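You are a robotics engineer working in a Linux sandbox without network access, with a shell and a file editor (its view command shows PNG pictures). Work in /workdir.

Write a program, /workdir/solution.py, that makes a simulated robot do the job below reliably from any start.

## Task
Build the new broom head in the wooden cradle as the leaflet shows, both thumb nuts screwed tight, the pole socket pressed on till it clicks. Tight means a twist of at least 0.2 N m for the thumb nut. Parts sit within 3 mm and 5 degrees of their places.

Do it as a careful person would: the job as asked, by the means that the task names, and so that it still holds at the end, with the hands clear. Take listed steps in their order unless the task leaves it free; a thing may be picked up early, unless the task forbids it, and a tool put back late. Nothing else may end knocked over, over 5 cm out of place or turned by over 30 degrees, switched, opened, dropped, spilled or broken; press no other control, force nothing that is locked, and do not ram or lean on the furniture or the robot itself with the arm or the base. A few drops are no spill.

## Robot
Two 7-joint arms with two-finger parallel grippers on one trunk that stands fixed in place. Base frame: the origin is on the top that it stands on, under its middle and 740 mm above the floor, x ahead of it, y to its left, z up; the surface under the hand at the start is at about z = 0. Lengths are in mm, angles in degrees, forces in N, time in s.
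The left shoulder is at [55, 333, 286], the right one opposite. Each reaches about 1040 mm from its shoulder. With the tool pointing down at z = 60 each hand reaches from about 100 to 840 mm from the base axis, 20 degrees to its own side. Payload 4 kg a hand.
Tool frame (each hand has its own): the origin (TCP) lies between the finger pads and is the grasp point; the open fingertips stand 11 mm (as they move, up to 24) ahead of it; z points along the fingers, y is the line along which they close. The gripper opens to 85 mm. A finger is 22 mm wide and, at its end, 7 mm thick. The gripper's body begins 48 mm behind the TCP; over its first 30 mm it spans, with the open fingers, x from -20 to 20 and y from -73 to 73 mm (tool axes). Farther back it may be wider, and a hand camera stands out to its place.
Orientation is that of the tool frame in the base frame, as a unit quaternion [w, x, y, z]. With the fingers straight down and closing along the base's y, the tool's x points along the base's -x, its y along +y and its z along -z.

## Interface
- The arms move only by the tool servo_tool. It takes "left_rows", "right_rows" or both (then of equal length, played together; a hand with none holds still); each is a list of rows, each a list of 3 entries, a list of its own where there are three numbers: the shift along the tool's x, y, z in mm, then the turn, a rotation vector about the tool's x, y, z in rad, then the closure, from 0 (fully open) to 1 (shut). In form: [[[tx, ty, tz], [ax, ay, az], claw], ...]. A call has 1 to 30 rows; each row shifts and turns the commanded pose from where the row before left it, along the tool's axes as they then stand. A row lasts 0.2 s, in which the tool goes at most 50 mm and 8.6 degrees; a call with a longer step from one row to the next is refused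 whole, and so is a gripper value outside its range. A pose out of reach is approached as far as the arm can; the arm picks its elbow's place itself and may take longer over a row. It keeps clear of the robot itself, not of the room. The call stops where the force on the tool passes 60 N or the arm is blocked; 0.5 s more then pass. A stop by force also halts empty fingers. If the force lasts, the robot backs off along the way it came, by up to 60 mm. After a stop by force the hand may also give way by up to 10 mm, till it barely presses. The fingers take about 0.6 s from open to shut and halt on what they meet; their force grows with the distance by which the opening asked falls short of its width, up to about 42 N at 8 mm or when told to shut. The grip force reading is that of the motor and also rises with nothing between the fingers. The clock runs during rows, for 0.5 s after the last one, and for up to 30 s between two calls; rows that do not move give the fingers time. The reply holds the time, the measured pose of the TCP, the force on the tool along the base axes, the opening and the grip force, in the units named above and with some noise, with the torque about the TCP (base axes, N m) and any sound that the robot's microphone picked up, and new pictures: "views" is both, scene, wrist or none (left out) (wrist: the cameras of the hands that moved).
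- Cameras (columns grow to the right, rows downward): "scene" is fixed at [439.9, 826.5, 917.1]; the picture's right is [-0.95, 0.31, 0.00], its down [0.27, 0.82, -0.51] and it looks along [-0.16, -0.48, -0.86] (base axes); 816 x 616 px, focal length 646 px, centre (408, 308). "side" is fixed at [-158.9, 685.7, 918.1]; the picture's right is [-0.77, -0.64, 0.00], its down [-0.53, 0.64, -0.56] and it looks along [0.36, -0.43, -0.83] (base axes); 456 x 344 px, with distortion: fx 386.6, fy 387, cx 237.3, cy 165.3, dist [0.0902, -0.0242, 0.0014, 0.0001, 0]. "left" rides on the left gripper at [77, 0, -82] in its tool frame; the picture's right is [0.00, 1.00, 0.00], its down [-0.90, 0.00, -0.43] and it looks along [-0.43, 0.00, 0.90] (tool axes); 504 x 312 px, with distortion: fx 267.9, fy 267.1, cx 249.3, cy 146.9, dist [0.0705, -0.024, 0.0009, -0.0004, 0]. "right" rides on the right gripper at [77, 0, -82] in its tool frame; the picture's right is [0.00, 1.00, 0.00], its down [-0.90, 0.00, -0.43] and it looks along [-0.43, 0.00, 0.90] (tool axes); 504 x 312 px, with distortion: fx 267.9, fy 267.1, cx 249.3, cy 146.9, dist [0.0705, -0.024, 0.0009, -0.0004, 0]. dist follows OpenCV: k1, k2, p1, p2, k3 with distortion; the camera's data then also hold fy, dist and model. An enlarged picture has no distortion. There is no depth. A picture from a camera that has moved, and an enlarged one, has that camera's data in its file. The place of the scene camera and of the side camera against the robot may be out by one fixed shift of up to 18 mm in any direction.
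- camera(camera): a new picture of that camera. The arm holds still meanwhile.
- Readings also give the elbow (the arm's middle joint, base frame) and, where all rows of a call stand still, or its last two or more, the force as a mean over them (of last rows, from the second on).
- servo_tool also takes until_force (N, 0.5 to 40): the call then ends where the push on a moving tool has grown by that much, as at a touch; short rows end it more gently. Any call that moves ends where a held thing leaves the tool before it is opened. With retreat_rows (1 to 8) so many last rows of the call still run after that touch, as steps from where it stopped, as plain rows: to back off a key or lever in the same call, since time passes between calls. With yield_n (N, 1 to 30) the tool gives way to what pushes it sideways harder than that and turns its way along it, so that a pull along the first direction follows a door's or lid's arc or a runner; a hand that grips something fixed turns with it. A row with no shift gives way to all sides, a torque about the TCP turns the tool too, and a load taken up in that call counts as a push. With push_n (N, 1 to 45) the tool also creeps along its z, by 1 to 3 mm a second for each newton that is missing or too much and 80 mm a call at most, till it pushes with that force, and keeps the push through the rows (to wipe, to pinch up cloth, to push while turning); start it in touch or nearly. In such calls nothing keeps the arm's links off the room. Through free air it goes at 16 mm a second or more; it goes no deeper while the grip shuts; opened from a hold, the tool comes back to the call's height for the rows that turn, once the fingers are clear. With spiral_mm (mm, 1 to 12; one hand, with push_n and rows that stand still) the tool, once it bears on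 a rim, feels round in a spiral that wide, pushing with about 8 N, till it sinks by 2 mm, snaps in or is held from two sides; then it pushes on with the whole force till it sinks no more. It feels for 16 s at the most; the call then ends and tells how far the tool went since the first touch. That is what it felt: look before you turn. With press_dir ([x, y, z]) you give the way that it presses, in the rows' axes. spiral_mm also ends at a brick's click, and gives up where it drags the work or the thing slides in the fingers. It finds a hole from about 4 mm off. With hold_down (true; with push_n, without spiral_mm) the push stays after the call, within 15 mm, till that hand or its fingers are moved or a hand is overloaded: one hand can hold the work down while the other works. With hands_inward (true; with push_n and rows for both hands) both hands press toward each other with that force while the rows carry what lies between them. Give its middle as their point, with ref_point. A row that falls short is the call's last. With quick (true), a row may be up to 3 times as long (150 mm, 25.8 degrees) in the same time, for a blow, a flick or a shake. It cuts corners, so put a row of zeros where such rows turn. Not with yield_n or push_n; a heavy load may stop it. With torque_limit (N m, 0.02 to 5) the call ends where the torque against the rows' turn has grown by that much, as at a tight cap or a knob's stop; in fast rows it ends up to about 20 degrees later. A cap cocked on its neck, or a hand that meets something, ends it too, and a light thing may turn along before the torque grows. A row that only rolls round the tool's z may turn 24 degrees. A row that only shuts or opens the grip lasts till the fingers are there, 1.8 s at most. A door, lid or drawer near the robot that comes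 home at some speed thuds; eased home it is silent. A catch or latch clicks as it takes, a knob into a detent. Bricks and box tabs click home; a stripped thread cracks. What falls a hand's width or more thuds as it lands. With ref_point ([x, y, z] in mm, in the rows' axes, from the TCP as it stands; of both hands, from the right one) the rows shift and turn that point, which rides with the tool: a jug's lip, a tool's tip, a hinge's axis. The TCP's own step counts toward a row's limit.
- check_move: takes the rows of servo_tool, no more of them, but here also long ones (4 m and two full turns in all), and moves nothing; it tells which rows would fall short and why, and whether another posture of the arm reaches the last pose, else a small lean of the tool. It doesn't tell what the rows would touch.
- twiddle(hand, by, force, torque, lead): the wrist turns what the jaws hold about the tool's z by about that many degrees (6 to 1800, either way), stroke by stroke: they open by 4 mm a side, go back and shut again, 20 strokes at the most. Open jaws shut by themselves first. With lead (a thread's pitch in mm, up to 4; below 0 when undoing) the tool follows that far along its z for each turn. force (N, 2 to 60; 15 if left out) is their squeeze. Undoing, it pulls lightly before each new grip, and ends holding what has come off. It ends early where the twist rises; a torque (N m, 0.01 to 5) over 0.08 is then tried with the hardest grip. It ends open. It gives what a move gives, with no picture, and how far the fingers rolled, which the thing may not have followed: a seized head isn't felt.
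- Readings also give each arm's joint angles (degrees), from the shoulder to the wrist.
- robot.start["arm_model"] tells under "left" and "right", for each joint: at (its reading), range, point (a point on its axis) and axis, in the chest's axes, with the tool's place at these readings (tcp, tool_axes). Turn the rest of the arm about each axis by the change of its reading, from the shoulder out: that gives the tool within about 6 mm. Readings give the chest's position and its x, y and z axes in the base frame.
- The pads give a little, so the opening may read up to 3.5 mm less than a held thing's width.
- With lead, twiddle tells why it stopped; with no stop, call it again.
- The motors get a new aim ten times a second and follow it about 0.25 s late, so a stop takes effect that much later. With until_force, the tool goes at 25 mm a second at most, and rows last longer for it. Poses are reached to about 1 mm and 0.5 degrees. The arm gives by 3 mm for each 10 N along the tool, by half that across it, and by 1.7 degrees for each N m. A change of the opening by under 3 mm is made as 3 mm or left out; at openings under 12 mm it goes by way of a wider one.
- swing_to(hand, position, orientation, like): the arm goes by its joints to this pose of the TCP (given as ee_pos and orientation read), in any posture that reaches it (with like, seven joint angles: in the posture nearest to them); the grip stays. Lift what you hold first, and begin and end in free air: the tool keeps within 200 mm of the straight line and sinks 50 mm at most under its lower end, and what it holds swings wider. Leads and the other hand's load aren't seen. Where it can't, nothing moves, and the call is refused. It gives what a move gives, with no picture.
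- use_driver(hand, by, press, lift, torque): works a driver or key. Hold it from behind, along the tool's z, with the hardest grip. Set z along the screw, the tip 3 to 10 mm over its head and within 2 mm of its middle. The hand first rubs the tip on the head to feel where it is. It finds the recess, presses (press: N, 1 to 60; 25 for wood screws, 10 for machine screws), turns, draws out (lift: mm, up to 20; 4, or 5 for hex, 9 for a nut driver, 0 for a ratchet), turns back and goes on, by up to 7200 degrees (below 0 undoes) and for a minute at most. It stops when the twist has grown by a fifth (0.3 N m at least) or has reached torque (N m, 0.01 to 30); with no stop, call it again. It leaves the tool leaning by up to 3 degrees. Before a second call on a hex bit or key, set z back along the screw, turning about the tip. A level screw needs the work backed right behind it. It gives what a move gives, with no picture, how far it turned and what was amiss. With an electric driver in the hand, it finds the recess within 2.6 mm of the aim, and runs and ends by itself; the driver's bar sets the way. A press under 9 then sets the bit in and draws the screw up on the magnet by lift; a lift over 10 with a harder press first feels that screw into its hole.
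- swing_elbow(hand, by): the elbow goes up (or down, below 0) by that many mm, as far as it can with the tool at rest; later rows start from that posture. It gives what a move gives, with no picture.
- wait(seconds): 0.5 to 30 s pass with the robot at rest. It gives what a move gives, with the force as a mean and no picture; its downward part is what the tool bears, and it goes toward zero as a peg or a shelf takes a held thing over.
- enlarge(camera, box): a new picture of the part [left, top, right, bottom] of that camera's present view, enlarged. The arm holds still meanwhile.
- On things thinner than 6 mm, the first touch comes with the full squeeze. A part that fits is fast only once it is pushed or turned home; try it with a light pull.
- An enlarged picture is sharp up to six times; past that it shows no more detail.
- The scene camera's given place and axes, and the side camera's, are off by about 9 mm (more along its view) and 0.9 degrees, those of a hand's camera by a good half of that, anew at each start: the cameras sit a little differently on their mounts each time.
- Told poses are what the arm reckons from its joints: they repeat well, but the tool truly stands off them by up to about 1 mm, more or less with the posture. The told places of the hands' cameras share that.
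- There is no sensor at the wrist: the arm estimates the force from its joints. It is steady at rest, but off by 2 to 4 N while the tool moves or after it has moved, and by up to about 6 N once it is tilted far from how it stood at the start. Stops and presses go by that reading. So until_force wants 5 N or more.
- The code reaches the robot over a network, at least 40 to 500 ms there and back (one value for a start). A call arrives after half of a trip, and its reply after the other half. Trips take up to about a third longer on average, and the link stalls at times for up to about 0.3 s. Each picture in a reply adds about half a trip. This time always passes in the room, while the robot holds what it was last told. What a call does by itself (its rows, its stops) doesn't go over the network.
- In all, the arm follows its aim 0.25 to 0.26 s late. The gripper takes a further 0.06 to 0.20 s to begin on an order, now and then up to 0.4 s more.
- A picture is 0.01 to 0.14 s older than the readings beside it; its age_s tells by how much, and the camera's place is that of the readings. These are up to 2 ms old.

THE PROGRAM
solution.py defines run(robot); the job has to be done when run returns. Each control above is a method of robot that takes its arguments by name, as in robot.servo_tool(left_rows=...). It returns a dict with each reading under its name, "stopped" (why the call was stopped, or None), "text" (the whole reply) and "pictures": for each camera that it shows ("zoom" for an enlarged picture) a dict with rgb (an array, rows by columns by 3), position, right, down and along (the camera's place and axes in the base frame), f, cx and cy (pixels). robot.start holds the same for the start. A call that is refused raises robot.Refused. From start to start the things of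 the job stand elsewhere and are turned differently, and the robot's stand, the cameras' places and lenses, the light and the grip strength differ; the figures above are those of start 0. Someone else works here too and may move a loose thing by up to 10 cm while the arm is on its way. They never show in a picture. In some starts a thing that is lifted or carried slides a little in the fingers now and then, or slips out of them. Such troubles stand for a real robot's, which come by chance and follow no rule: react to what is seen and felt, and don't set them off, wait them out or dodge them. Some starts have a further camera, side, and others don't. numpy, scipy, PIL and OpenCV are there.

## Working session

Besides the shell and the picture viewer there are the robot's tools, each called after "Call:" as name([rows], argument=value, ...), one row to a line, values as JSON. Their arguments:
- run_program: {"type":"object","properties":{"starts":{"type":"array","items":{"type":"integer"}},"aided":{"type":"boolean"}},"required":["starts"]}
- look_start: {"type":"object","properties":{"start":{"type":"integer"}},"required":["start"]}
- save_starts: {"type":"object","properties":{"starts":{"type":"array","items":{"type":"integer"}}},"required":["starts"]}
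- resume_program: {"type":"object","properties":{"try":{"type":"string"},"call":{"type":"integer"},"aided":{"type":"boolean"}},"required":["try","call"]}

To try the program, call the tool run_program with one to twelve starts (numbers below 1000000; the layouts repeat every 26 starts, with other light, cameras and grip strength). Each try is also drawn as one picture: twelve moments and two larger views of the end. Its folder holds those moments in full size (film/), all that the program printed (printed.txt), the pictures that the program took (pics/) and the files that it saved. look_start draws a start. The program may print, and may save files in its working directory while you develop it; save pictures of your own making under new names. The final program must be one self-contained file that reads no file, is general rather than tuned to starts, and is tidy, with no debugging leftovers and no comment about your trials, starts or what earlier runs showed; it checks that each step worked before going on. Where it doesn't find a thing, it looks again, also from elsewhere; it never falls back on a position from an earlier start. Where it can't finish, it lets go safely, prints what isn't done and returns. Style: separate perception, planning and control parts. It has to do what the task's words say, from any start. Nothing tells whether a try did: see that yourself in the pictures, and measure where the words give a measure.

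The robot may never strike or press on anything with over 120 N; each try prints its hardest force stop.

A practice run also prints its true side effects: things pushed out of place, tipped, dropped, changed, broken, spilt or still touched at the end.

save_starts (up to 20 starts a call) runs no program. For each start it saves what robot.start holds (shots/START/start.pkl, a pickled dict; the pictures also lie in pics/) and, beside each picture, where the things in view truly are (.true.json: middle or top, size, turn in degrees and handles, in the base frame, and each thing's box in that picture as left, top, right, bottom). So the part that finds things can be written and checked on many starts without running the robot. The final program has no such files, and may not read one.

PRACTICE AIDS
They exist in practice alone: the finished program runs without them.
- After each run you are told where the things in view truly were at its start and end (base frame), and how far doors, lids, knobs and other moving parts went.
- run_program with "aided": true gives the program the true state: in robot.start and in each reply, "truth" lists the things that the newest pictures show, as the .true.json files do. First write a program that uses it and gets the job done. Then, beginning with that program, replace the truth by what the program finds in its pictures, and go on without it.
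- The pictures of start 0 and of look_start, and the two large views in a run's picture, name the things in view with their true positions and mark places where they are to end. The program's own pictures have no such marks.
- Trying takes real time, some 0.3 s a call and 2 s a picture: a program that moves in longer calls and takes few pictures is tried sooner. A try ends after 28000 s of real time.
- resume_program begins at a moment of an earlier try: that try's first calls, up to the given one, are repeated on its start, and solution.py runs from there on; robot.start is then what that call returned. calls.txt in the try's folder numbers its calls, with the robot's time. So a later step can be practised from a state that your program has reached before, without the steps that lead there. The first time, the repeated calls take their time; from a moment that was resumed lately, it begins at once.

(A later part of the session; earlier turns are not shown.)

```bash
cd /workdir; cat src/00_geometry.py src/10_parts.py
```

```text
"""Builds the broom head in its cradle.

Lengths are in mm and angles in degrees; poses are 4 x 4 matrices in the base frame.
The file runs from geometry and part models over perception, planning and control to the job.
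"""
import itertools
from typing import NamedTuple

import cv2
import numpy as np
from scipy.ndimage import distance_transform_edt, gaussian_filter
from scipy.sparse.csgraph import dijkstra
from scipy.spatial.transform import Rotation

HANDS = ("left", "right")


class Trouble(Exception):
    """A step did not work out."""


class Dropped(Trouble):
    """A part has left the fingers near a point."""

    def __init__(self, point):
        super().__init__("the part slipped out of the fingers")
        self.point = point


class NoWay(Trouble):
    """An arm cannot get where it is wanted."""


# ======================================================================================
# Geometry
# ======================================================================================

def pose_of(rotation, position):
    pose = np.eye(4)
    pose[:3, :3] = rotation
    pose[:3, 3] = position
    return pose


def shift(x=0.0, y=0.0, z=0.0):
    return pose_of(np.eye(3), (x, y, z))


def turn(axis, degrees):
    return pose_of(Rotation.from_euler(axis, degrees, degrees=True).as_matrix(), (0, 0, 0))


def motion(step):
    """The pose change for three shifts and a rotation vector in rad."""
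    return pose_of(Rotation.from_rotvec(step[3:]).as_matrix(), step[:3])


def step_of(pose):
    return np.r_[pose[:3, 3], Rotation.from_matrix(pose[:3, :3]).as_rotvec()]


def inverse(pose):
    return pose_of(pose[:3, :3].T, -pose[:3, :3].T @ pose[:3, 3])


def carry(pose, points):
    return np.asarray(points, float) @ pose[:3, :3].T + pose[:3, 3]


def unit(vectors):
    vectors = np.asarray(vectors, float)
    return vectors / np.maximum(np.linalg.norm(vectors, axis=-1, keepdims=True), 1e-9)


def difference(first, second):
    """Distance and angle between two poses."""
    step = step_of(inverse(first) @ second)
    return np.linalg.norm(step[:3]), np.degrees(np.linalg.norm(step[3:]))


def raised(pose, height):
    return shift(z=height) @ pose


class Solid:
    """A convex body between a lower and an upper polygon."""

    def __init__(self, lower, upper, bottom, top, smooth=False):
        count = len(lower)
        low, high = np.c_[lower, np.full(count, bottom)], np.c_[upper, np.full(count, top)]
        next_low, next_high = np.roll(low, -1, 0), np.roll(high, -1, 0)
        sides = unit(np.cross(next_low - low, high - low))
        up = np.array([0.0, 0.0, 1.0])
        self.corners = np.r_[low, high]
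        self.planes = np.r_[np.c_[sides, (sides * low).sum(1)], [[0, 0, -1, -bottom], [0, 0, 1, top]]]
        self.edges = []
        for i in range(count):
            self.edges += [(low[i], next_low[i], sides[i], -up, False),
                           (high[i], next_high[i], sides[i], up, False),
                           (low[i], high[i], sides[i], sides[i - 1], smooth)]


def rectangle(x0, x1, y0, y1):
    (x0, x1), (y0, y1) = sorted((x0, x1)), sorted((y0, y1))
    return np.array([[x0, y0], [x1, y0], [x1, y1], [x0, y1]], float)


def circle(radius, x=0.0, count=20):
    angles = 2 * np.pi * np.arange(count) / count
    return np.c_[x + radius * np.cos(angles), radius * np.sin(angles)]


def box(x0, x1, y0, y1, bottom, top):
    return Solid(rectangle(x0, x1, y0, y1), rectangle(x0, x1, y0, y1), bottom, top)


def slab(half_length, half_width, bottom, top):
    return box(-half_length, half_length, -half_width, half_width, bottom, top)


def cone(low_radius, high_radius, bottom, top, x=0.0):
    return Solid(circle(low_radius, x), circle(high_radius, x), bottom, top, smooth=True)


def hole(radius, z, facing, x=0.0):
    """The rim of a round hole in a face that looks up (1) or down (-1)."""
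    rim = np.c_[circle(radius, x, 12), np.full(12, z)]
    normal = np.array([0.0, 0.0, facing])
    return [(a, b, normal, normal, False) for a, b in zip(rim, np.roll(rim, -1, 0))]


class Shape:
    """A union of solids, with points along the edges that a camera can see."""

    def __init__(self, solids, rims=(), spacing=3.0):
        most = max(len(solid.planes) for solid in solids)
        self.planes = np.array([np.resize(solid.planes, (most, 4)) for solid in solids])
        self.corners = np.concatenate([solid.corners for solid in solids])
        self.low, self.high = self.corners.min(0), self.corners.max(0)
        self.middle = (self.low + self.high) / 2
        edges = self._sample([edge for solid in solids for edge in solid.edges], spacing)
        point, _, first, second, smooth = edges
        filled = sum(self.distance(point + 0.1 * (a * first + b * second)) < 0
                     for a in (-1, 1) for b in (-1, 1))
        real = np.where(smooth, self.distance(point) > -0.05, filled % 2 == 1)
        edges = [column[real] for column in edges]
        if rims:
            edges = [np.concatenate(pair) for pair in zip(edges, self._sample(rims, spacing))]
        self.points, self.tangents, self.first_normals, self.second_normals, self.smooth = edges

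    @staticmethod
    def _sample(edges, spacing):
        rows = []
        for start, end, first, second, smooth in edges:
            count = max(1, round(np.linalg.norm(end - start) / spacing))
            rows += [(start + (end - start) * (i + 0.5) / count, unit(end - start), first, second, smooth)
                     for i in range(count)]
        return [np.array(column) for column in zip(*rows)]

    def _heights(self, points):
        return np.tensordot(points, self.planes[..., :3], (-1, -1)) - self.planes[..., 3]

    def distance(self, points):
        """A lower bound of the distance from the shape, negative inside it."""
        return self._heights(points).max(-1).min(-1)

    def hides(self, points, eye):
        """Which of the points lie behind the shape, seen from the eye."""
        length = np.linalg.norm(eye - points, axis=1)[:, None]
        off_line = np.linalg.norm(np.cross(self.middle - points, eye - points), axis=1) / length[:, 0]
        if not (off_line < np.linalg.norm(self.high - self.middle)).any():
            return np.zeros(len(points), bool)
        start = self._heights(points) + 0.05
        rate = (self._heights(eye) + 0.05 - start) / length[..., None]
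        crossing = -start / np.where(np.abs(rate) < 1e-9, 1e-9, rate)
        enters = np.where(rate <= -1e-9, crossing, 0.3).max(-1)
        leaves = np.where(rate > -1e-9, crossing, np.inf).min(-1)
        return (np.maximum(enters, 0.3) < np.minimum(leaves, length)).any(1)

    def facing(self, eye):
        """Which edge points are on a side turned to the eye, and which on an outline."""
        first = ((eye - self.points) * self.first_normals).sum(1) > 0
        second = ((eye - self.points) * self.second_normals).sum(1) > 0
        return np.where(self.smooth, first != second, first | second), first != second

    def balls(self, spacing=14.0):
        """Balls (x, y, z, radius) that about fill the shape."""
        size = self.high - self.low
        radius = min(size.min() / 2, spacing * 0.6)
        axes = [np.linspace(low + radius, high - radius, int(np.ceil((high - low - 2 * radius) / spacing)) + 1)
                for low, high in zip(self.low, self.high)]
        grid = np.array(list(itertools.product(*axes)))
        grid = grid[self.distance(grid) < radius * 0.7]
        return np.c_[grid, np.full(len(grid), radius)]


# ======================================================================================
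# The parts and the hand. Each part has its origin under its middle and x along its length.
# ======================================================================================

STUD_X = 102.0
SIDES = (-1, 1)


def frame_shape():
    solids = [cone(2.9, 2.9, 11, 49, x=side * STUD_X) for side in SIDES]
    for side in SIDES:
        solids += [box(-114, 114, side * 22.7, side * 28, 0, 11.8), box(-114, 114, side * 2.5, side * 10.4, 0, 11.8),
                   box(side * 86.5, side * 114, -28, 28, 0, 11.8), box(-11.6, 11.6, side * 2.5, side * 28, 0, 11.8)]
        solids += [box(end * 80.6, end * 114, side * 2.5, side * 28, 0, 11.8) for end in SIDES]
    return Shape(solids)


def cradle_shape():
    solids = [slab(151, 45.5, 0, 8)]
    for end in SIDES:
        solids += [box(end * 98.7, end * 128.3, -37.9, 37.9, 1, 73.5), box(end * 115.8, end * 128.3, -37.9, 37.9, 1, 81.7)]
        solids += [box(end * 98.7, end * 128.3, side * 29.5, side * 37.9, 1, 81.7) for side in SIDES]
    return Shape(solids)


SHAPES = {
    "cradle": cradle_shape(),
    "frame": frame_shape(),
    "strip": Shape([slab(85.4, 1.75, 0, 68), slab(88, 4.4, 67, 70), slab(15.7, 4.3, 69, 87.7)]),
    "block": Shape([slab(32.2, 4.4, 0, 55), slab(33.7, 5.55, 54.3, 68), slab(36.9, 7.4, 67, 70),
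                    slab(17.7, 4.75, 69, 87.6)], spacing=2),
    "cover": Shape([slab(114.2, 28, 0, 25.9), cone(15, 15, 25, 28.8), cone(5.4, 5.4, 28, 45.4)],
                   hole(3.7, 25.9, 1, -STUD_X) + hole(3.7, 25.9, 1, STUD_X)),
    "nut": Shape([cone(13.3, 13.3, 1.2, 15.8), cone(8, 8, 0, 2)], hole(3.3, 15.8, 1) + hole(3.3, 0, -1), spacing=2),
    "socket": Shape([cone(15, 15, 0, 26), cone(15, 13.2, 26, 60)], hole(7.4, 0, -1) + hole(9.1, 60, 1)),
    "strip holder": Shape([slab(100, 25, 0, 30)]),
    "block holder": Shape([slab(100, 50, 0, 36)]),
    "leaflet": Shape([Solid(rectangle(-210, 210, -96.5, 96.5), rectangle(-210, 210, -1, 1), 0, 265)], spacing=8),
    "carton": Shape([slab(125, 35, 0, 120)], spacing=6),
}

# Where each kind of part is set down: the part that carries it, and its places on that part.
SEATS = {"frame": ("cradle", [(0, 0, 74)]),
         "strip": ("frame", [(0, 0, -54.5)]),
         "block": ("frame", [(46.1 * end, 16.5 * side, -54.5) for end in SIDES for side in SIDES]),
         "cover": ("frame", [(0, 0, 12)]),
         "nut": ("frame", [(STUD_X * end, 0, 43.5) for end in SIDES]),
         "socket": ("cover", [(0, 0, 39)])}
# How much farther down a part goes when it is screwed or pressed home.
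HOME_TRAVEL = {"nut": 5.5, "socket": 10.0}
ROUND = ("nut", "socket")


# The ways a thing can rest on the table, as rolls about its length; it starts in the first.
ROLLS = {"frame": (0, 90, 127), "cover": (0, 90, 139), "strip": (0, 87.7), "block": (0, 87.4),
         "nut": (0, 90, 180), "socket": (92.5, 0, 180)}
IN_HOLDER = {"strip": 6.0, "block": 6.0}
ALONG, ACROSS, UPWARD = np.eye(3)


def rest_pose(kind, x, y, heading, roll=None):
    """How a thing of this kind rests with its middle over a point, on the table or upright in its holder."""
    roll = ROLLS.get(kind, [0])[0] if roll is None else roll
    pose = turn("z", heading) @ turn("x", roll) @ shift(*-SHAPES[kind].middle)
    height = IN_HOLDER.get(kind, 0.0) if roll == 0 else 0.0
    return shift(x, y, height - carry(pose, SHAPES[kind].corners)[:, 2].min()) @ pose


class Grip(NamedTuple):
    """A place on a part for the pads."""
    point: tuple
    width: float
    floor: float = -np.inf  # a grip that can seat the part keeps the fingertips above this height on it
    cost: float = 0.0
    closing: np.ndarray = ACROSS
    offsets: tuple = (0,)  # how far to the side of the point the middle of the pads may lie


GRIPS = {"frame": [Grip((x, 0, 6), 56, 2.5, abs(x) / 20) for x in (0, -35, 35)],
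         "strip": [Grip((0, 0, 80), 8.8, 72.5)],
         "block": [Grip((0, 0, 80), 9.9, 72.5)],
         "cover": [Grip((x, 0, 14), 56, 4, abs(x) / 20) for x in (0, -35, 35)],
         "nut": [Grip((0, 0, 9), 26.8, 2.5)],
         "socket": [Grip((0, 0, 24), 30, 4)]}
LOOSELY = (0, -3, 3, -6, 6)
# Further grips, for a part that has fallen.
RESCUE_GRIPS = {
    "frame": [Grip((x, y, 5.9), 11.8, cost=2 + abs(x) / 20, closing=UPWARD) for x in (0, -50, 50) for y in (-24, 24)],
    "cover": [Grip((x, y, 13), 25.9, cost=2, closing=UPWARD) for x in (-35, 35) for y in (-24, 24)],
    "strip": [Grip((0, 0, 78.5), 31.4, 71.5, 2, ALONG, LOOSELY)]
             + [Grip((x, 0, z), width, cost=5) for x in (-45, 0, 45) for z, width in ((12, 3.5), (68, 8.8))],
    "block": [Grip((0, 0, 78.5), 35.4, 71.5, 2, ALONG, LOOSELY), Grip((0, 0, 66), 73.8, cost=4, closing=ALONG),
              Grip((0, 0, 28), 64.4, cost=4, closing=ALONG), Grip((0, 0, 25), 8.8, cost=5)],
    "nut": [Grip((0, 0, 9), 26.8, 2.5, 1, offsets=LOOSELY[1:]), Grip((0, 0, 8), 26.8, cost=2, offsets=LOOSELY)],
    "socket": [Grip((0, 0, 24), 30, cost=2), Grip((0, 0, 45), 28.4, 4, 2)]}

CAMERA_MOUNT = pose_of(np.array([[0, -0.9026, -0.4305], [1, 0, 0], [0, -0.4305, 0.9026]]), (77, 0, -82))


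def fingertip(width):
    """How far the fingertips stand ahead of the TCP."""
    return np.interp(width, [0, 30, 56, 72, 85], [24, 23.5, 20, 16, 11])


def finger_solids(width):
    """The fingers as far as the hand camera sees them, in the tool frame."""
    half, tip = width / 2, fingertip(width)
    solids = []
    for side in SIDES:
        solids += [box(-11.5, 11.5, side * (half - 0.5), side * (half + 8), tip - 40, tip + 0.5),
                   box(-9, 9, side * half, side * (half + 14), tip - 45, tip - 12),
                   box(-19, 19, side * (half + 1), side * (half + 40), tip - 62, tip - 40)]
    return solids


class Thing:
    def __init__(self, kind, pose):
        self.kind = kind
        self.shape = SHAPES[kind]
        self.pose = pose
        self.score = 0.0
        self.seated = False
        self.examined = False
        self.handled = False
        self.fallen = False

    @property
    def middle(self):
        return carry(self.pose, self.shape.middle)

    @property
    def corners(self):
        return carry(self.pose, self.shape.corners)

    def level(self, height):
        """Stands the thing upright at a height, where it is."""
        heading = np.degrees(np.arctan2(self.pose[1, 0], self.pose[0, 0]))
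        self.pose = shift(*self.middle[:2], height) @ turn("z", heading)

    def height_over(self, seat):
        """How far the thing, at its worst end, is from the level of a seat; infinite where it is beside it."""
        local = inverse(seat) @ self.pose
        if np.hypot(*local[:2, 3]) > 7 or local[2, 2] < 0.9:
            return np.inf
        return abs(local[2, 3]) + np.abs(local[2, :2]) @ self.shape.high[:2]


class World:
    """What is known of the table: the things on it, and how far it is free of walls."""

    def __init__(self, start):
        self.things = []
        self.left = max(415.0, start["left_ee_pos"][1] + 100)
        self.right = min(-415.0, start["right_ee_pos"][1] - 100)
        self.back = 630.0
        self.floor = 285.0

    def all(self, kind):
        return [thing for thing in self.things if thing.kind == kind]

    def loose(self, kind):
        return [thing for thing in self.all(kind) if not thing.seated]

    def besides(self, *excluded):
        return [thing for thing in self.things if thing not in excluded]

    def bounds(self, point=(0, 0), reach=np.inf):
        """The part of the table (x0, x1, y0, y1) within reach of a point."""
        x, y = point[:2]
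        return (max(30, x - reach), min(self.back + 25, x + reach),
                max(self.right - 60, y - reach), min(self.left + 60, y + reach))
```

```bash
cd /workdir; cat src/20_perception.py
```

```text
# ======================================================================================
# Perception
# ======================================================================================

TABLE_CHROMA = np.array([-0.095, -0.17])
# Each kind of thing is sought by its colour against a background, at one height, on a grid of some width.
LOOKS = {"leaflet": ("paper", "table", 3, 8), "carton": ("green", "table", 118, 6), "cradle": ("wood", "table", 7, 5),
         "frame": ("grey", "table", 11, 3), "strip": ("orange", "wood", 74, 3), "block": ("green", "wood", 74, 3),
         "cover": ("blue", "table", 25, 4), "nut": ("grey", "table", 13, 3), "socket": ("grey", "table", 15, 3)}


def ramp(values, zero, one):
    return np.clip((values - zero) / (one - zero), 0, 1)


class Camera:
    """What has been learnt of one hand camera: how it sits on its mount, and its colour cast."""

    def __init__(self):
        self.correction = np.eye(4)
        self.table_pixels = np.zeros((0, 2))

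    def learn_cast(self, rgb):
        light = np.log(cv2.blur(rgb.astype(np.float32), (5, 5))[::4, ::4].reshape(-1, 3) + 3)
        chroma = light[:, [0, 2]] - light[:, [1]]
        table = (light[:, 1] > 4) & (chroma < -0.04).all(1) & (chroma > -0.32).all(1)
        self.table_pixels = np.r_[self.table_pixels, chroma[table]]

    @property
    def gains(self):
        red, blue = np.exp(TABLE_CHROMA - np.median(self.table_pixels, axis=0))
        return np.array([red, 1, blue], np.float32)


class View:
    """A picture of a hand camera. The fingers and the given balls of the robot are masked out."""

    def __init__(self, picture, camera, tool, width, robot=()):
        self.camera = camera
        axes = Rotation.from_matrix(np.c_[picture["right"], picture["down"], picture["along"]])
        self.told = pose_of(axes.as_matrix(), picture["position"])
        self.tool = tool
        self.focal = np.array([picture["f"], picture.get("fy", picture["f"])])
        self.centre = np.array([picture["cx"], picture["cy"]])
        self.lens = picture.get("dist", np.zeros(5))
        raw = picture["rgb"].astype(np.float32)
        self.image = cv2.GaussianBlur(raw, (0, 0), 0.7)
        self.grain = float(np.abs(raw - self.image).mean(-1)[::2, ::2].mean())
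        self.size = np.array(raw.shape[1::-1])
        self.fingers = [carry(tool, solid.corners) for solid in finger_solids(width)]
        self.robot = robot
        self._colours, self._mask, self._masked_for = {}, None, None

    @property
    def pose(self):
        return self.told @ self.camera.correction

    @property
    def eye(self):
        return self.pose[:3, 3]

    def project(self, points):
        local = carry(inverse(self.pose), points)
        flat = np.clip(local[..., :2] / np.maximum(local[..., 2:], 5), -3, 3)
        x, y = flat[..., 0], flat[..., 1]
        k1, k2, p1, p2, _ = self.lens
        square = np.minimum(x * x + y * y, 1.6)
        scale = 1 + k1 * square + k2 * square ** 2
        bent = np.stack([x * scale + 2 * p1 * x * y + p2 * (square + 2 * x * x),
                         y * scale + 2 * p2 * x * y + p1 * (square + 2 * y * y)], -1)
        return np.where(local[..., 2:] > 5, bent * self.focal + self.centre, -9999.0)

    def sample(self, image, pixels, method=cv2.INTER_LINEAR):
        grid = (pixels - 0.5).astype(np.float32).reshape(len(pixels), -1, 2)
        return cv2.remap(image, grid, None, method).reshape(pixels.shape[:-1] + image.shape[2:])

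    def _blank(self, mask, bodies):
        for body in bodies:
            pixels = self.project(body)
            pixels = pixels[pixels[:, 0] > -9999]
            if len(pixels) > 2:
                cv2.fillConvexPoly(mask, cv2.convexHull(pixels.round().astype(np.int32)), 0)
        return mask

    def mask(self, screens=()):
        """One where the table is in free view, zero behind the robot and the screening things."""
        if self._masked_for is not self.camera.correction:
            self._masked_for = self.camera.correction
            around = unit(list(itertools.product((-1, 0, 1), repeat=3)))
            self._mask = self._blank(np.pad(np.ones(self.size[::-1] - 10, np.float32), 5),
                                     self.fingers + [ball[:3] + ball[3] * around for ball in self.robot])
        return self._blank(self._mask.copy(), [thing.corners for thing in screens])

    def colour(self, name):
        """How much each pixel is of the named colour, from zero to one."""
        if not self._colours:
            light = np.log(cv2.GaussianBlur(self.image, (0, 0), 0.7) * self.camera.gains + 4)
            red, blue = light[..., 0] - light[..., 1], light[..., 2] - light[..., 1]
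            bright = light[..., 1] - np.percentile(light[::4, ::4, 1], 80)
            greenish = (red * TABLE_CHROMA[0] + blue * TABLE_CHROMA[1]) / (TABLE_CHROMA @ TABLE_CHROMA)
            warm = 0.87 * red - 0.49 * blue
            self._colours = {
                "table": ramp(greenish, 0.2, 0.45) * ramp(greenish, 1.9, 1.5) * ramp(np.abs(warm), 0.05, 0.025),
                "grey": ramp(greenish, 0.6, 0.25) * ramp(np.abs(warm), 0.09, 0.05),
                "paper": ramp(np.hypot(red - 0.03, blue + 0.07), 0.06, 0.035) * ramp(bright, -1.0, -0.6),
                "blue": ramp(-warm, 0.0, 0.05) * ramp(greenish, 0.5, 0.2) * ramp(bright, -1.7, -1.2),
                "black": ramp(bright, -0.9, -1.3) * ramp(greenish, 0.7, 0.4) * ramp(np.abs(warm), 0.2, 0.12),
                "wood": ramp(warm, 0.11, 0.18) * ramp(warm, 0.58, 0.42),
                "orange": ramp(warm, 0.42, 0.58),
                "green": ramp(-red, 0.18, 0.28) * ramp(-blue, 0.05, 0.15)}
        return self._colours[name].astype(np.float32)

    def box_round(self, points, margin):
        """The box to enlarge so that it holds the points and a margin in mm."""
        pixels = np.clip(self.project(points), 0, self.size)
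        pad = margin * self.focal[0] / np.linalg.norm(points - self.eye, axis=1).min()
        size = self.size * np.clip(((np.ptp(pixels, axis=0) + 2 * pad) / self.size).max(), 1 / 5, 1)
        corner = np.clip((pixels.min(0) + pixels.max(0) - size) / 2, 0, self.size - size)
        return [int(value) for value in (*corner, *(corner + size))]


# ---- Seeking things by colour and outline

def colour_maps(views, colours, height, xs, ys, screens=()):
    """The share of each colour at each point of a level grid, over all the views."""
    grid = np.stack([*np.meshgrid(xs, ys), np.full((len(ys), len(xs)), float(height))], -1)
    totals, weight = np.zeros((len(colours), len(ys), len(xs))), 0.01
    for view in views:
        pixels = view.project(grid)
        share = view.sample(view.mask(screens), pixels) * 500 ** 2 / ((grid - view.eye) ** 2).sum(-1)
        totals += [share * view.sample(view.colour(colour), pixels) for colour in colours]
        weight = weight + share
    return (totals / weight).astype(np.float32)


def propose(kind, views, bounds, screens, count):
    """Likely resting poses of a kind of thing within bounds (x0, x1, y0, y1), with their colour scores."""
    colour, background, height, cell = LOOKS[kind]
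    shape, rest = SHAPES[kind], rest_pose(kind, 0, 0, 0)
    extent = np.linalg.norm(np.ptp(carry(rest, shape.corners)[:, :2], axis=0)) / 2
    half = int(extent / cell) + 4
    xs, ys = (np.arange(low - half * cell, high + (half + 1) * cell, cell) for low, high in (bounds[:2], bounds[2:]))
    own, behind = colour_maps(views, (colour, background), height, xs, ys, screens)
    offsets = np.arange(-half, half + 1) * cell
    grid = np.stack([*np.meshgrid(offsets, offsets), np.full((len(offsets),) * 2, float(height))], -1)
    inside = shape.distance(carry(inverse(rest), grid)) < 0
    around = (cv2.distanceTransform((~inside).astype(np.uint8), cv2.DIST_L2, 3) <= 3) & ~inside
    pattern = (inside / inside.sum() - around / around.sum()).astype(np.float32)
    headings = [0.0] if kind == "nut" else np.arange(0, 180, np.clip(np.degrees(1.5 * cell / extent), 3, 10))
    scores = []
    for heading in headings:
        turned = cv2.warpAffine(pattern, cv2.getRotationMatrix2D((half, half), -heading, 1), pattern.shape)
        scores.append(np.sqrt(np.maximum(cv2.matchTemplate(own, turned, cv2.TM_CCORR), 0)
                              * np.maximum(cv2.matchTemplate(behind, -turned, cv2.TM_CCORR), 0.1)))
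    scores = np.array(scores)
    best, found = scores.max(0), []
    for _ in range(count):
        row, column = np.unravel_index(best.argmax(), best.shape)
        heading = headings[scores[:, row, column].argmax()]
        found.append((float(best[row, column]), rest_pose(kind, xs[column + half], ys[row + half], heading)))
        cv2.circle(best, (int(column), int(row)), int(np.clip(extent, 20, 38) / cell), -1, -1)
    return found


def table_extent(views):
    """How far to the back, left and right the table top has been seen."""
    xs, ys = np.arange(100, 900, 5.0), np.arange(-1100, 1100, 5.0)
    table = (colour_maps(views, ["table"], 0, xs, ys)[0] > 0.7).astype(np.uint8)
    table = cv2.morphologyEx(table, cv2.MORPH_OPEN, np.ones((7, 7), np.uint8))
    rows, columns = np.flatnonzero(table.sum(1) > 20), np.flatnonzero(table.sum(0) > 12)
    return (xs[columns[-1]], ys[rows[-1]], ys[rows[0]]) if len(rows) and len(columns) else (0, 0, 0)


# ---- Fitting models to edges

class Edges:
    """The visible edge points of a thing in one view, each with the picture's contrast across it."""

    STEP = 0.5

    def __init__(self, view, thing, others, reach):
        shape, eye = thing.shape, carry(inverse(thing.pose), view.eye)
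        points = carry(thing.pose, shape.points)
        pixels = view.project(points)
        seen, outline = shape.facing(eye)
        seen &= view.sample(view.mask(), pixels) > 0.99
        chosen = np.flatnonzero(seen)
        for body in [thing, *others]:
            back = inverse(body.pose)
            chosen = chosen[~body.shape.hides(carry(back, points[chosen]), carry(back, view.eye))]
        chosen = chosen[np.unique(pixels[chosen] // 2 @ (1, 1000), return_index=True)[1]]
        self.points, self.outline, pixels = points[chosen], outline[chosen], pixels[chosen]
        tangents = unit(view.project(self.points + 0.1 * shape.tangents[chosen] @ thing.pose[:3, :3].T) - pixels)
        normals = tangents[:, ::-1] * (-1, 1)
        self.pixels, self.normals = pixels, normals
        self.slopes = np.stack([((view.project(self.points + 0.1 * axis) - pixels) * normals).sum(1) / 0.1
                                for axis in np.eye(3)], 1)
        self.scale = view.focal[0] / np.linalg.norm(thing.middle - view.eye)
        count = int((reach * self.scale + 4) / self.STEP)
        self.offsets = np.arange(-count, count + 1) * self.STEP
        self.slope = self.contrast = np.zeros((0, len(self.offsets)))
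        if len(pixels):
            across = np.arange(-count - 2, count + 3) * self.STEP
            spots = (pixels[:, None, None] + across[:, None, None] * normals[:, None, None]
                     + np.array([-1.2, 0, 1.2])[:, None] * tangents[:, None, None])
            colours = view.sample(view.image, spots, cv2.INTER_CUBIC).mean(2)
            self.slope = np.linalg.norm(colours[:, 4:] - colours[:, :-4], axis=-1)
            ratio = self.slope / (1.5 + view.grain + 0.06 * colours[:, 2:-2].mean(-1))
            self.contrast = ratio ** 2 / (1 + ratio ** 2)
        left, right = np.roll(self.slope, 1, 1), np.roll(self.slope, -1, 1)
        self.peaks = self.contrast * ((self.slope > left) & (self.slope >= right))
        self.peaks[:, [0, -1]] = 0
        self.places = self.offsets + self.STEP / 2 * (left - right) / np.minimum(left + right - 2 * self.slope, -1e-6)

    def jacobian(self, pivot):
        """How far each point moves across its edge, in pixels, for small motions in the pivot's axes."""
        return np.c_[self.slopes @ pivot[:3, :3], np.cross(self.points - pivot[:3, 3], self.slopes) @ pivot[:3, :3]]

    def agreement(self, expected, blur):
        """The summed contrast for each row of expected offsets."""
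        if not len(self.points):
            return np.zeros(len(expected))
        spread = np.exp(-0.5 * ((self.offsets[:, None] - self.offsets) / blur) ** 2)
        soft = np.minimum(self.peaks @ spread, 1) * np.where(self.outline, 1, 0.6)[:, None]
        index = np.clip(((expected - self.offsets[0]) / self.STEP).round().astype(int), 0, len(self.offsets) - 1)
        return soft[np.arange(len(soft)), index].sum(1)

    def nearest(self, expected, window):
        """The offset and the weight of the picture's edge that is nearest to each expected offset."""
        merit = self.peaks * np.exp(-0.5 * ((self.offsets - expected[:, None]) / window) ** 2)
        rows, best = np.arange(len(merit)), merit.argmax(1)
        return np.where(merit[rows, best] > 0, self.places[rows, best], 0), merit[rows, best]


def in_sight(thing, eye, others, balls):
    """The share of the upper half of a thing that neither other things nor the balls hide from an eye."""
    points = carry(thing.pose, thing.shape.points)
    points = points[points[:, 2] >= np.median(points[:, 2])][::3]
    rays, to_balls = unit(eye - points), balls[:, :3] - points[:, None]
    along = np.clip(np.einsum("pbk,pk->pb", to_balls, rays), 0, np.linalg.norm(eye - thing.middle))
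    free = (np.linalg.norm(to_balls - along[..., None] * rays[:, None], axis=-1) > balls[:, 3]).all(1)
    for body in others:
        back = inverse(body.pose)
        free &= ~body.shape.hides(carry(back, points), carry(back, eye))
    return free.mean()


def sweep(edge_sets, pivot, spread):
    """The motion, on a grid within the six spreads, that lays the edges best on those of the pictures."""
    jacobians = [edges.jacobian(pivot) for edges in edge_sets]
    effect = spread * np.sqrt((np.concatenate(jacobians) ** 2).mean(0))
    cell = 0.7
    while np.prod(2 * np.round(effect / cell) + 1) > 6000:
        cell *= 1.1
    steps = np.array(list(itertools.product(*(np.arange(-n, n + 1) / max(n, 1) for n in np.round(effect / cell)))))
    score = sum(edges.agreement((steps * spread) @ jacobian.T, max(0.8, 0.7 * cell))
                for edges, jacobian in zip(edge_sets, jacobians))
    return steps[(score * (1 - 0.02 * (steps ** 2).sum(1))).argmax()] * spread


def settle(edge_sets, jacobians, expected, spread, so_far):
    """Robust least squares for a motion, with the whole motion so far held within the spread."""
    jacobian, expected = np.concatenate(jacobians), list(expected)
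    prior = 1 / np.maximum(spread, 1e-6) ** 2
    for window in (1.6, 1.3, 1.0, 0.8, 0.8):
        found = [edges.nearest(each, window) for edges, each in zip(edge_sets, expected)]
        offsets, weights = (np.concatenate(column) for column in zip(*found))
        weighted = jacobian.T * weights
        step = np.linalg.solve(weighted @ jacobian + np.diag(prior), weighted @ offsets - prior * so_far)
        expected = [each @ step for each in jacobians]
    return step


def fit(thing, views, spread, others=(), pivot=None, inner=False):
    """Moves a thing onto its edges in the views and returns the share of its outline that is borne out.

    The spread gives three shifts in mm and three turns in degrees, in the pivot's axes or else the base's.
    With inner, the share is that of all its visible edges.
    """
    pivot = shift(*thing.middle) if pivot is None else pivot
    spread = np.r_[spread[:3], np.radians(spread[3:])]
    radius = np.linalg.norm(thing.shape.high - thing.shape.low) / 2
    total = np.zeros(6)
    for narrowing in (1, 0.3, 0):
        reach = narrowing * (1.3 * spread[:3].max() + radius * spread[3:].max())
        edge_sets = [Edges(view, thing, others, reach) for view in views]
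        edge_sets = [edges for edges in edge_sets if len(edges.points) > 5]
        if not edge_sets:
            return 0.0
        jacobians = [edges.jacobian(pivot) for edges in edge_sets]
        step = sweep(edge_sets, pivot, spread * narrowing) if narrowing else np.zeros(6)
        step = settle(edge_sets, jacobians, [each @ step for each in jacobians], spread, total)
        thing.pose = pivot @ motion(step) @ inverse(pivot) @ thing.pose
        pivot, total = pivot @ shift(*step[:3]), total + step
    weights = [edges.nearest(jacobian @ step, max(1.0, 0.5 * edges.scale))[1][edges.outline | inner]
               for edges, jacobian in zip(edge_sets, jacobians)]
    return float(np.concatenate(weights).sum() / (sum(map(len, weights)) + 5))


def refine(thing, views, spread, others=(), pivot=None):
    """A copy of a thing, fitted close to where it was thought to be, or farther off where that is clearly better."""
    near, far = Thing(thing.kind, thing.pose), Thing(thing.kind, thing.pose)
    near.score = fit(near, views, np.minimum(spread, 1.5), others, pivot)
    far.score = fit(far, views, spread, others, pivot)
    return far if far.score > near.score + 0.04 else near


def calibrate(views, target, others):
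    """Corrects a camera's mount, and the pose of a fixed target, from views of it at several turns of the hand.

    Returns the share of the target's outline that the views then bear out.
    """
    camera = views[0].camera
    spread = np.array([6, 6, 6, 0.015, 0.015, 0.015, 50, 50, 0.02, 1e-5, 1e-5, 0.2])
    for reach in (12.0, 6.0, 3.0, 0.0, 0.0):
        pivot = shift(*target.middle)
        edge_sets, jacobians, expected = [], [], []
        for view in views:
            alone = Thing(target.kind, target.pose)
            if reach:
                fit(alone, [view], reach * np.array([1, 1, 0.7, 0.04, 0.04, 0.2]), others,
                    pose_of(view.pose[:3, :3], target.middle))
            edges = Edges(view, target, others, 2 * reach)
            edge_sets.append(edges)
            jacobians.append(np.c_[-edges.jacobian(view.pose), edges.jacobian(pivot)])
            moved = view.project(carry(alone.pose @ inverse(target.pose), edges.points))
            expected.append(((moved - edges.pixels) * edges.normals).sum(1))
        step = settle(edge_sets, jacobians, expected, spread, np.r_[step_of(camera.correction), np.zeros(6)])
        camera.correction = camera.correction @ motion(step[:6])
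        target.pose = pivot @ motion(step[6:]) @ inverse(pivot) @ target.pose
    return fit(target, views, np.zeros(6), others)


# ---- Telling what stands where

LEAST_SCORE = {"leaflet": 0.10, "carton": 0.10, "cradle": 0.12, "frame": 0.12, "strip": 0.09, "block": 0.09,
               "cover": 0.12, "nut": 0.12, "socket": 0.14}
ON_TABLE = {"leaflet": [45, 45, 0, 0, 0, 3], "carton": [25, 25, 0, 0, 0, 4], "nut": [6, 6, 0, 0, 0, 0],
            "socket": [6, 6, 0, 0, 0, 8], "block": [6, 6, 0, 0, 0, 6]}


def overlap(first, second):
    return (np.linalg.norm(first.middle - second.middle) < 20
            or second.shape.distance(carry(inverse(second.pose), first.middle)) < 3)


def identify(kind, views, bounds, known, count=1):
    """Up to count things of a kind within the bounds, the surest first; none lies in a known thing."""
    screens = [thing for thing in known if kind in ("nut", "socket") or thing.kind in ("leaflet", "carton")]
    rated = []
    for colour_score, pose in propose(kind, views, bounds, screens, count + 4):
        thing = Thing(kind, pose)
        if colour_score > 0.1:
            thing.score = colour_score * fit(thing, views, ON_TABLE.get(kind, [8, 8, 0, 0, 0, 3]), known)
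            rated.append(thing)
    found = []
    for thing in sorted(rated, key=lambda thing: -thing.score):
        if thing.score > LEAST_SCORE[kind] and not any(overlap(thing, other) for other in [*known, *found]):
            found.append(thing)
    return found[:count]


def holder_of(kind, parts, views):
    """The holder in which these parts stand."""
    x, y, _ = np.mean([part.middle for part in parts], 0)
    holder = Thing(kind, pose_of(parts[0].pose[:3, :3], (x, y, 0)))
    full = kind == "strip holder" or len(parts) == 4
    fit(holder, views, [6, 6, 0, 0, 0, 2] if full else [52, 30, 0, 0, 0, 2], parts, holder.pose)
    return holder
```

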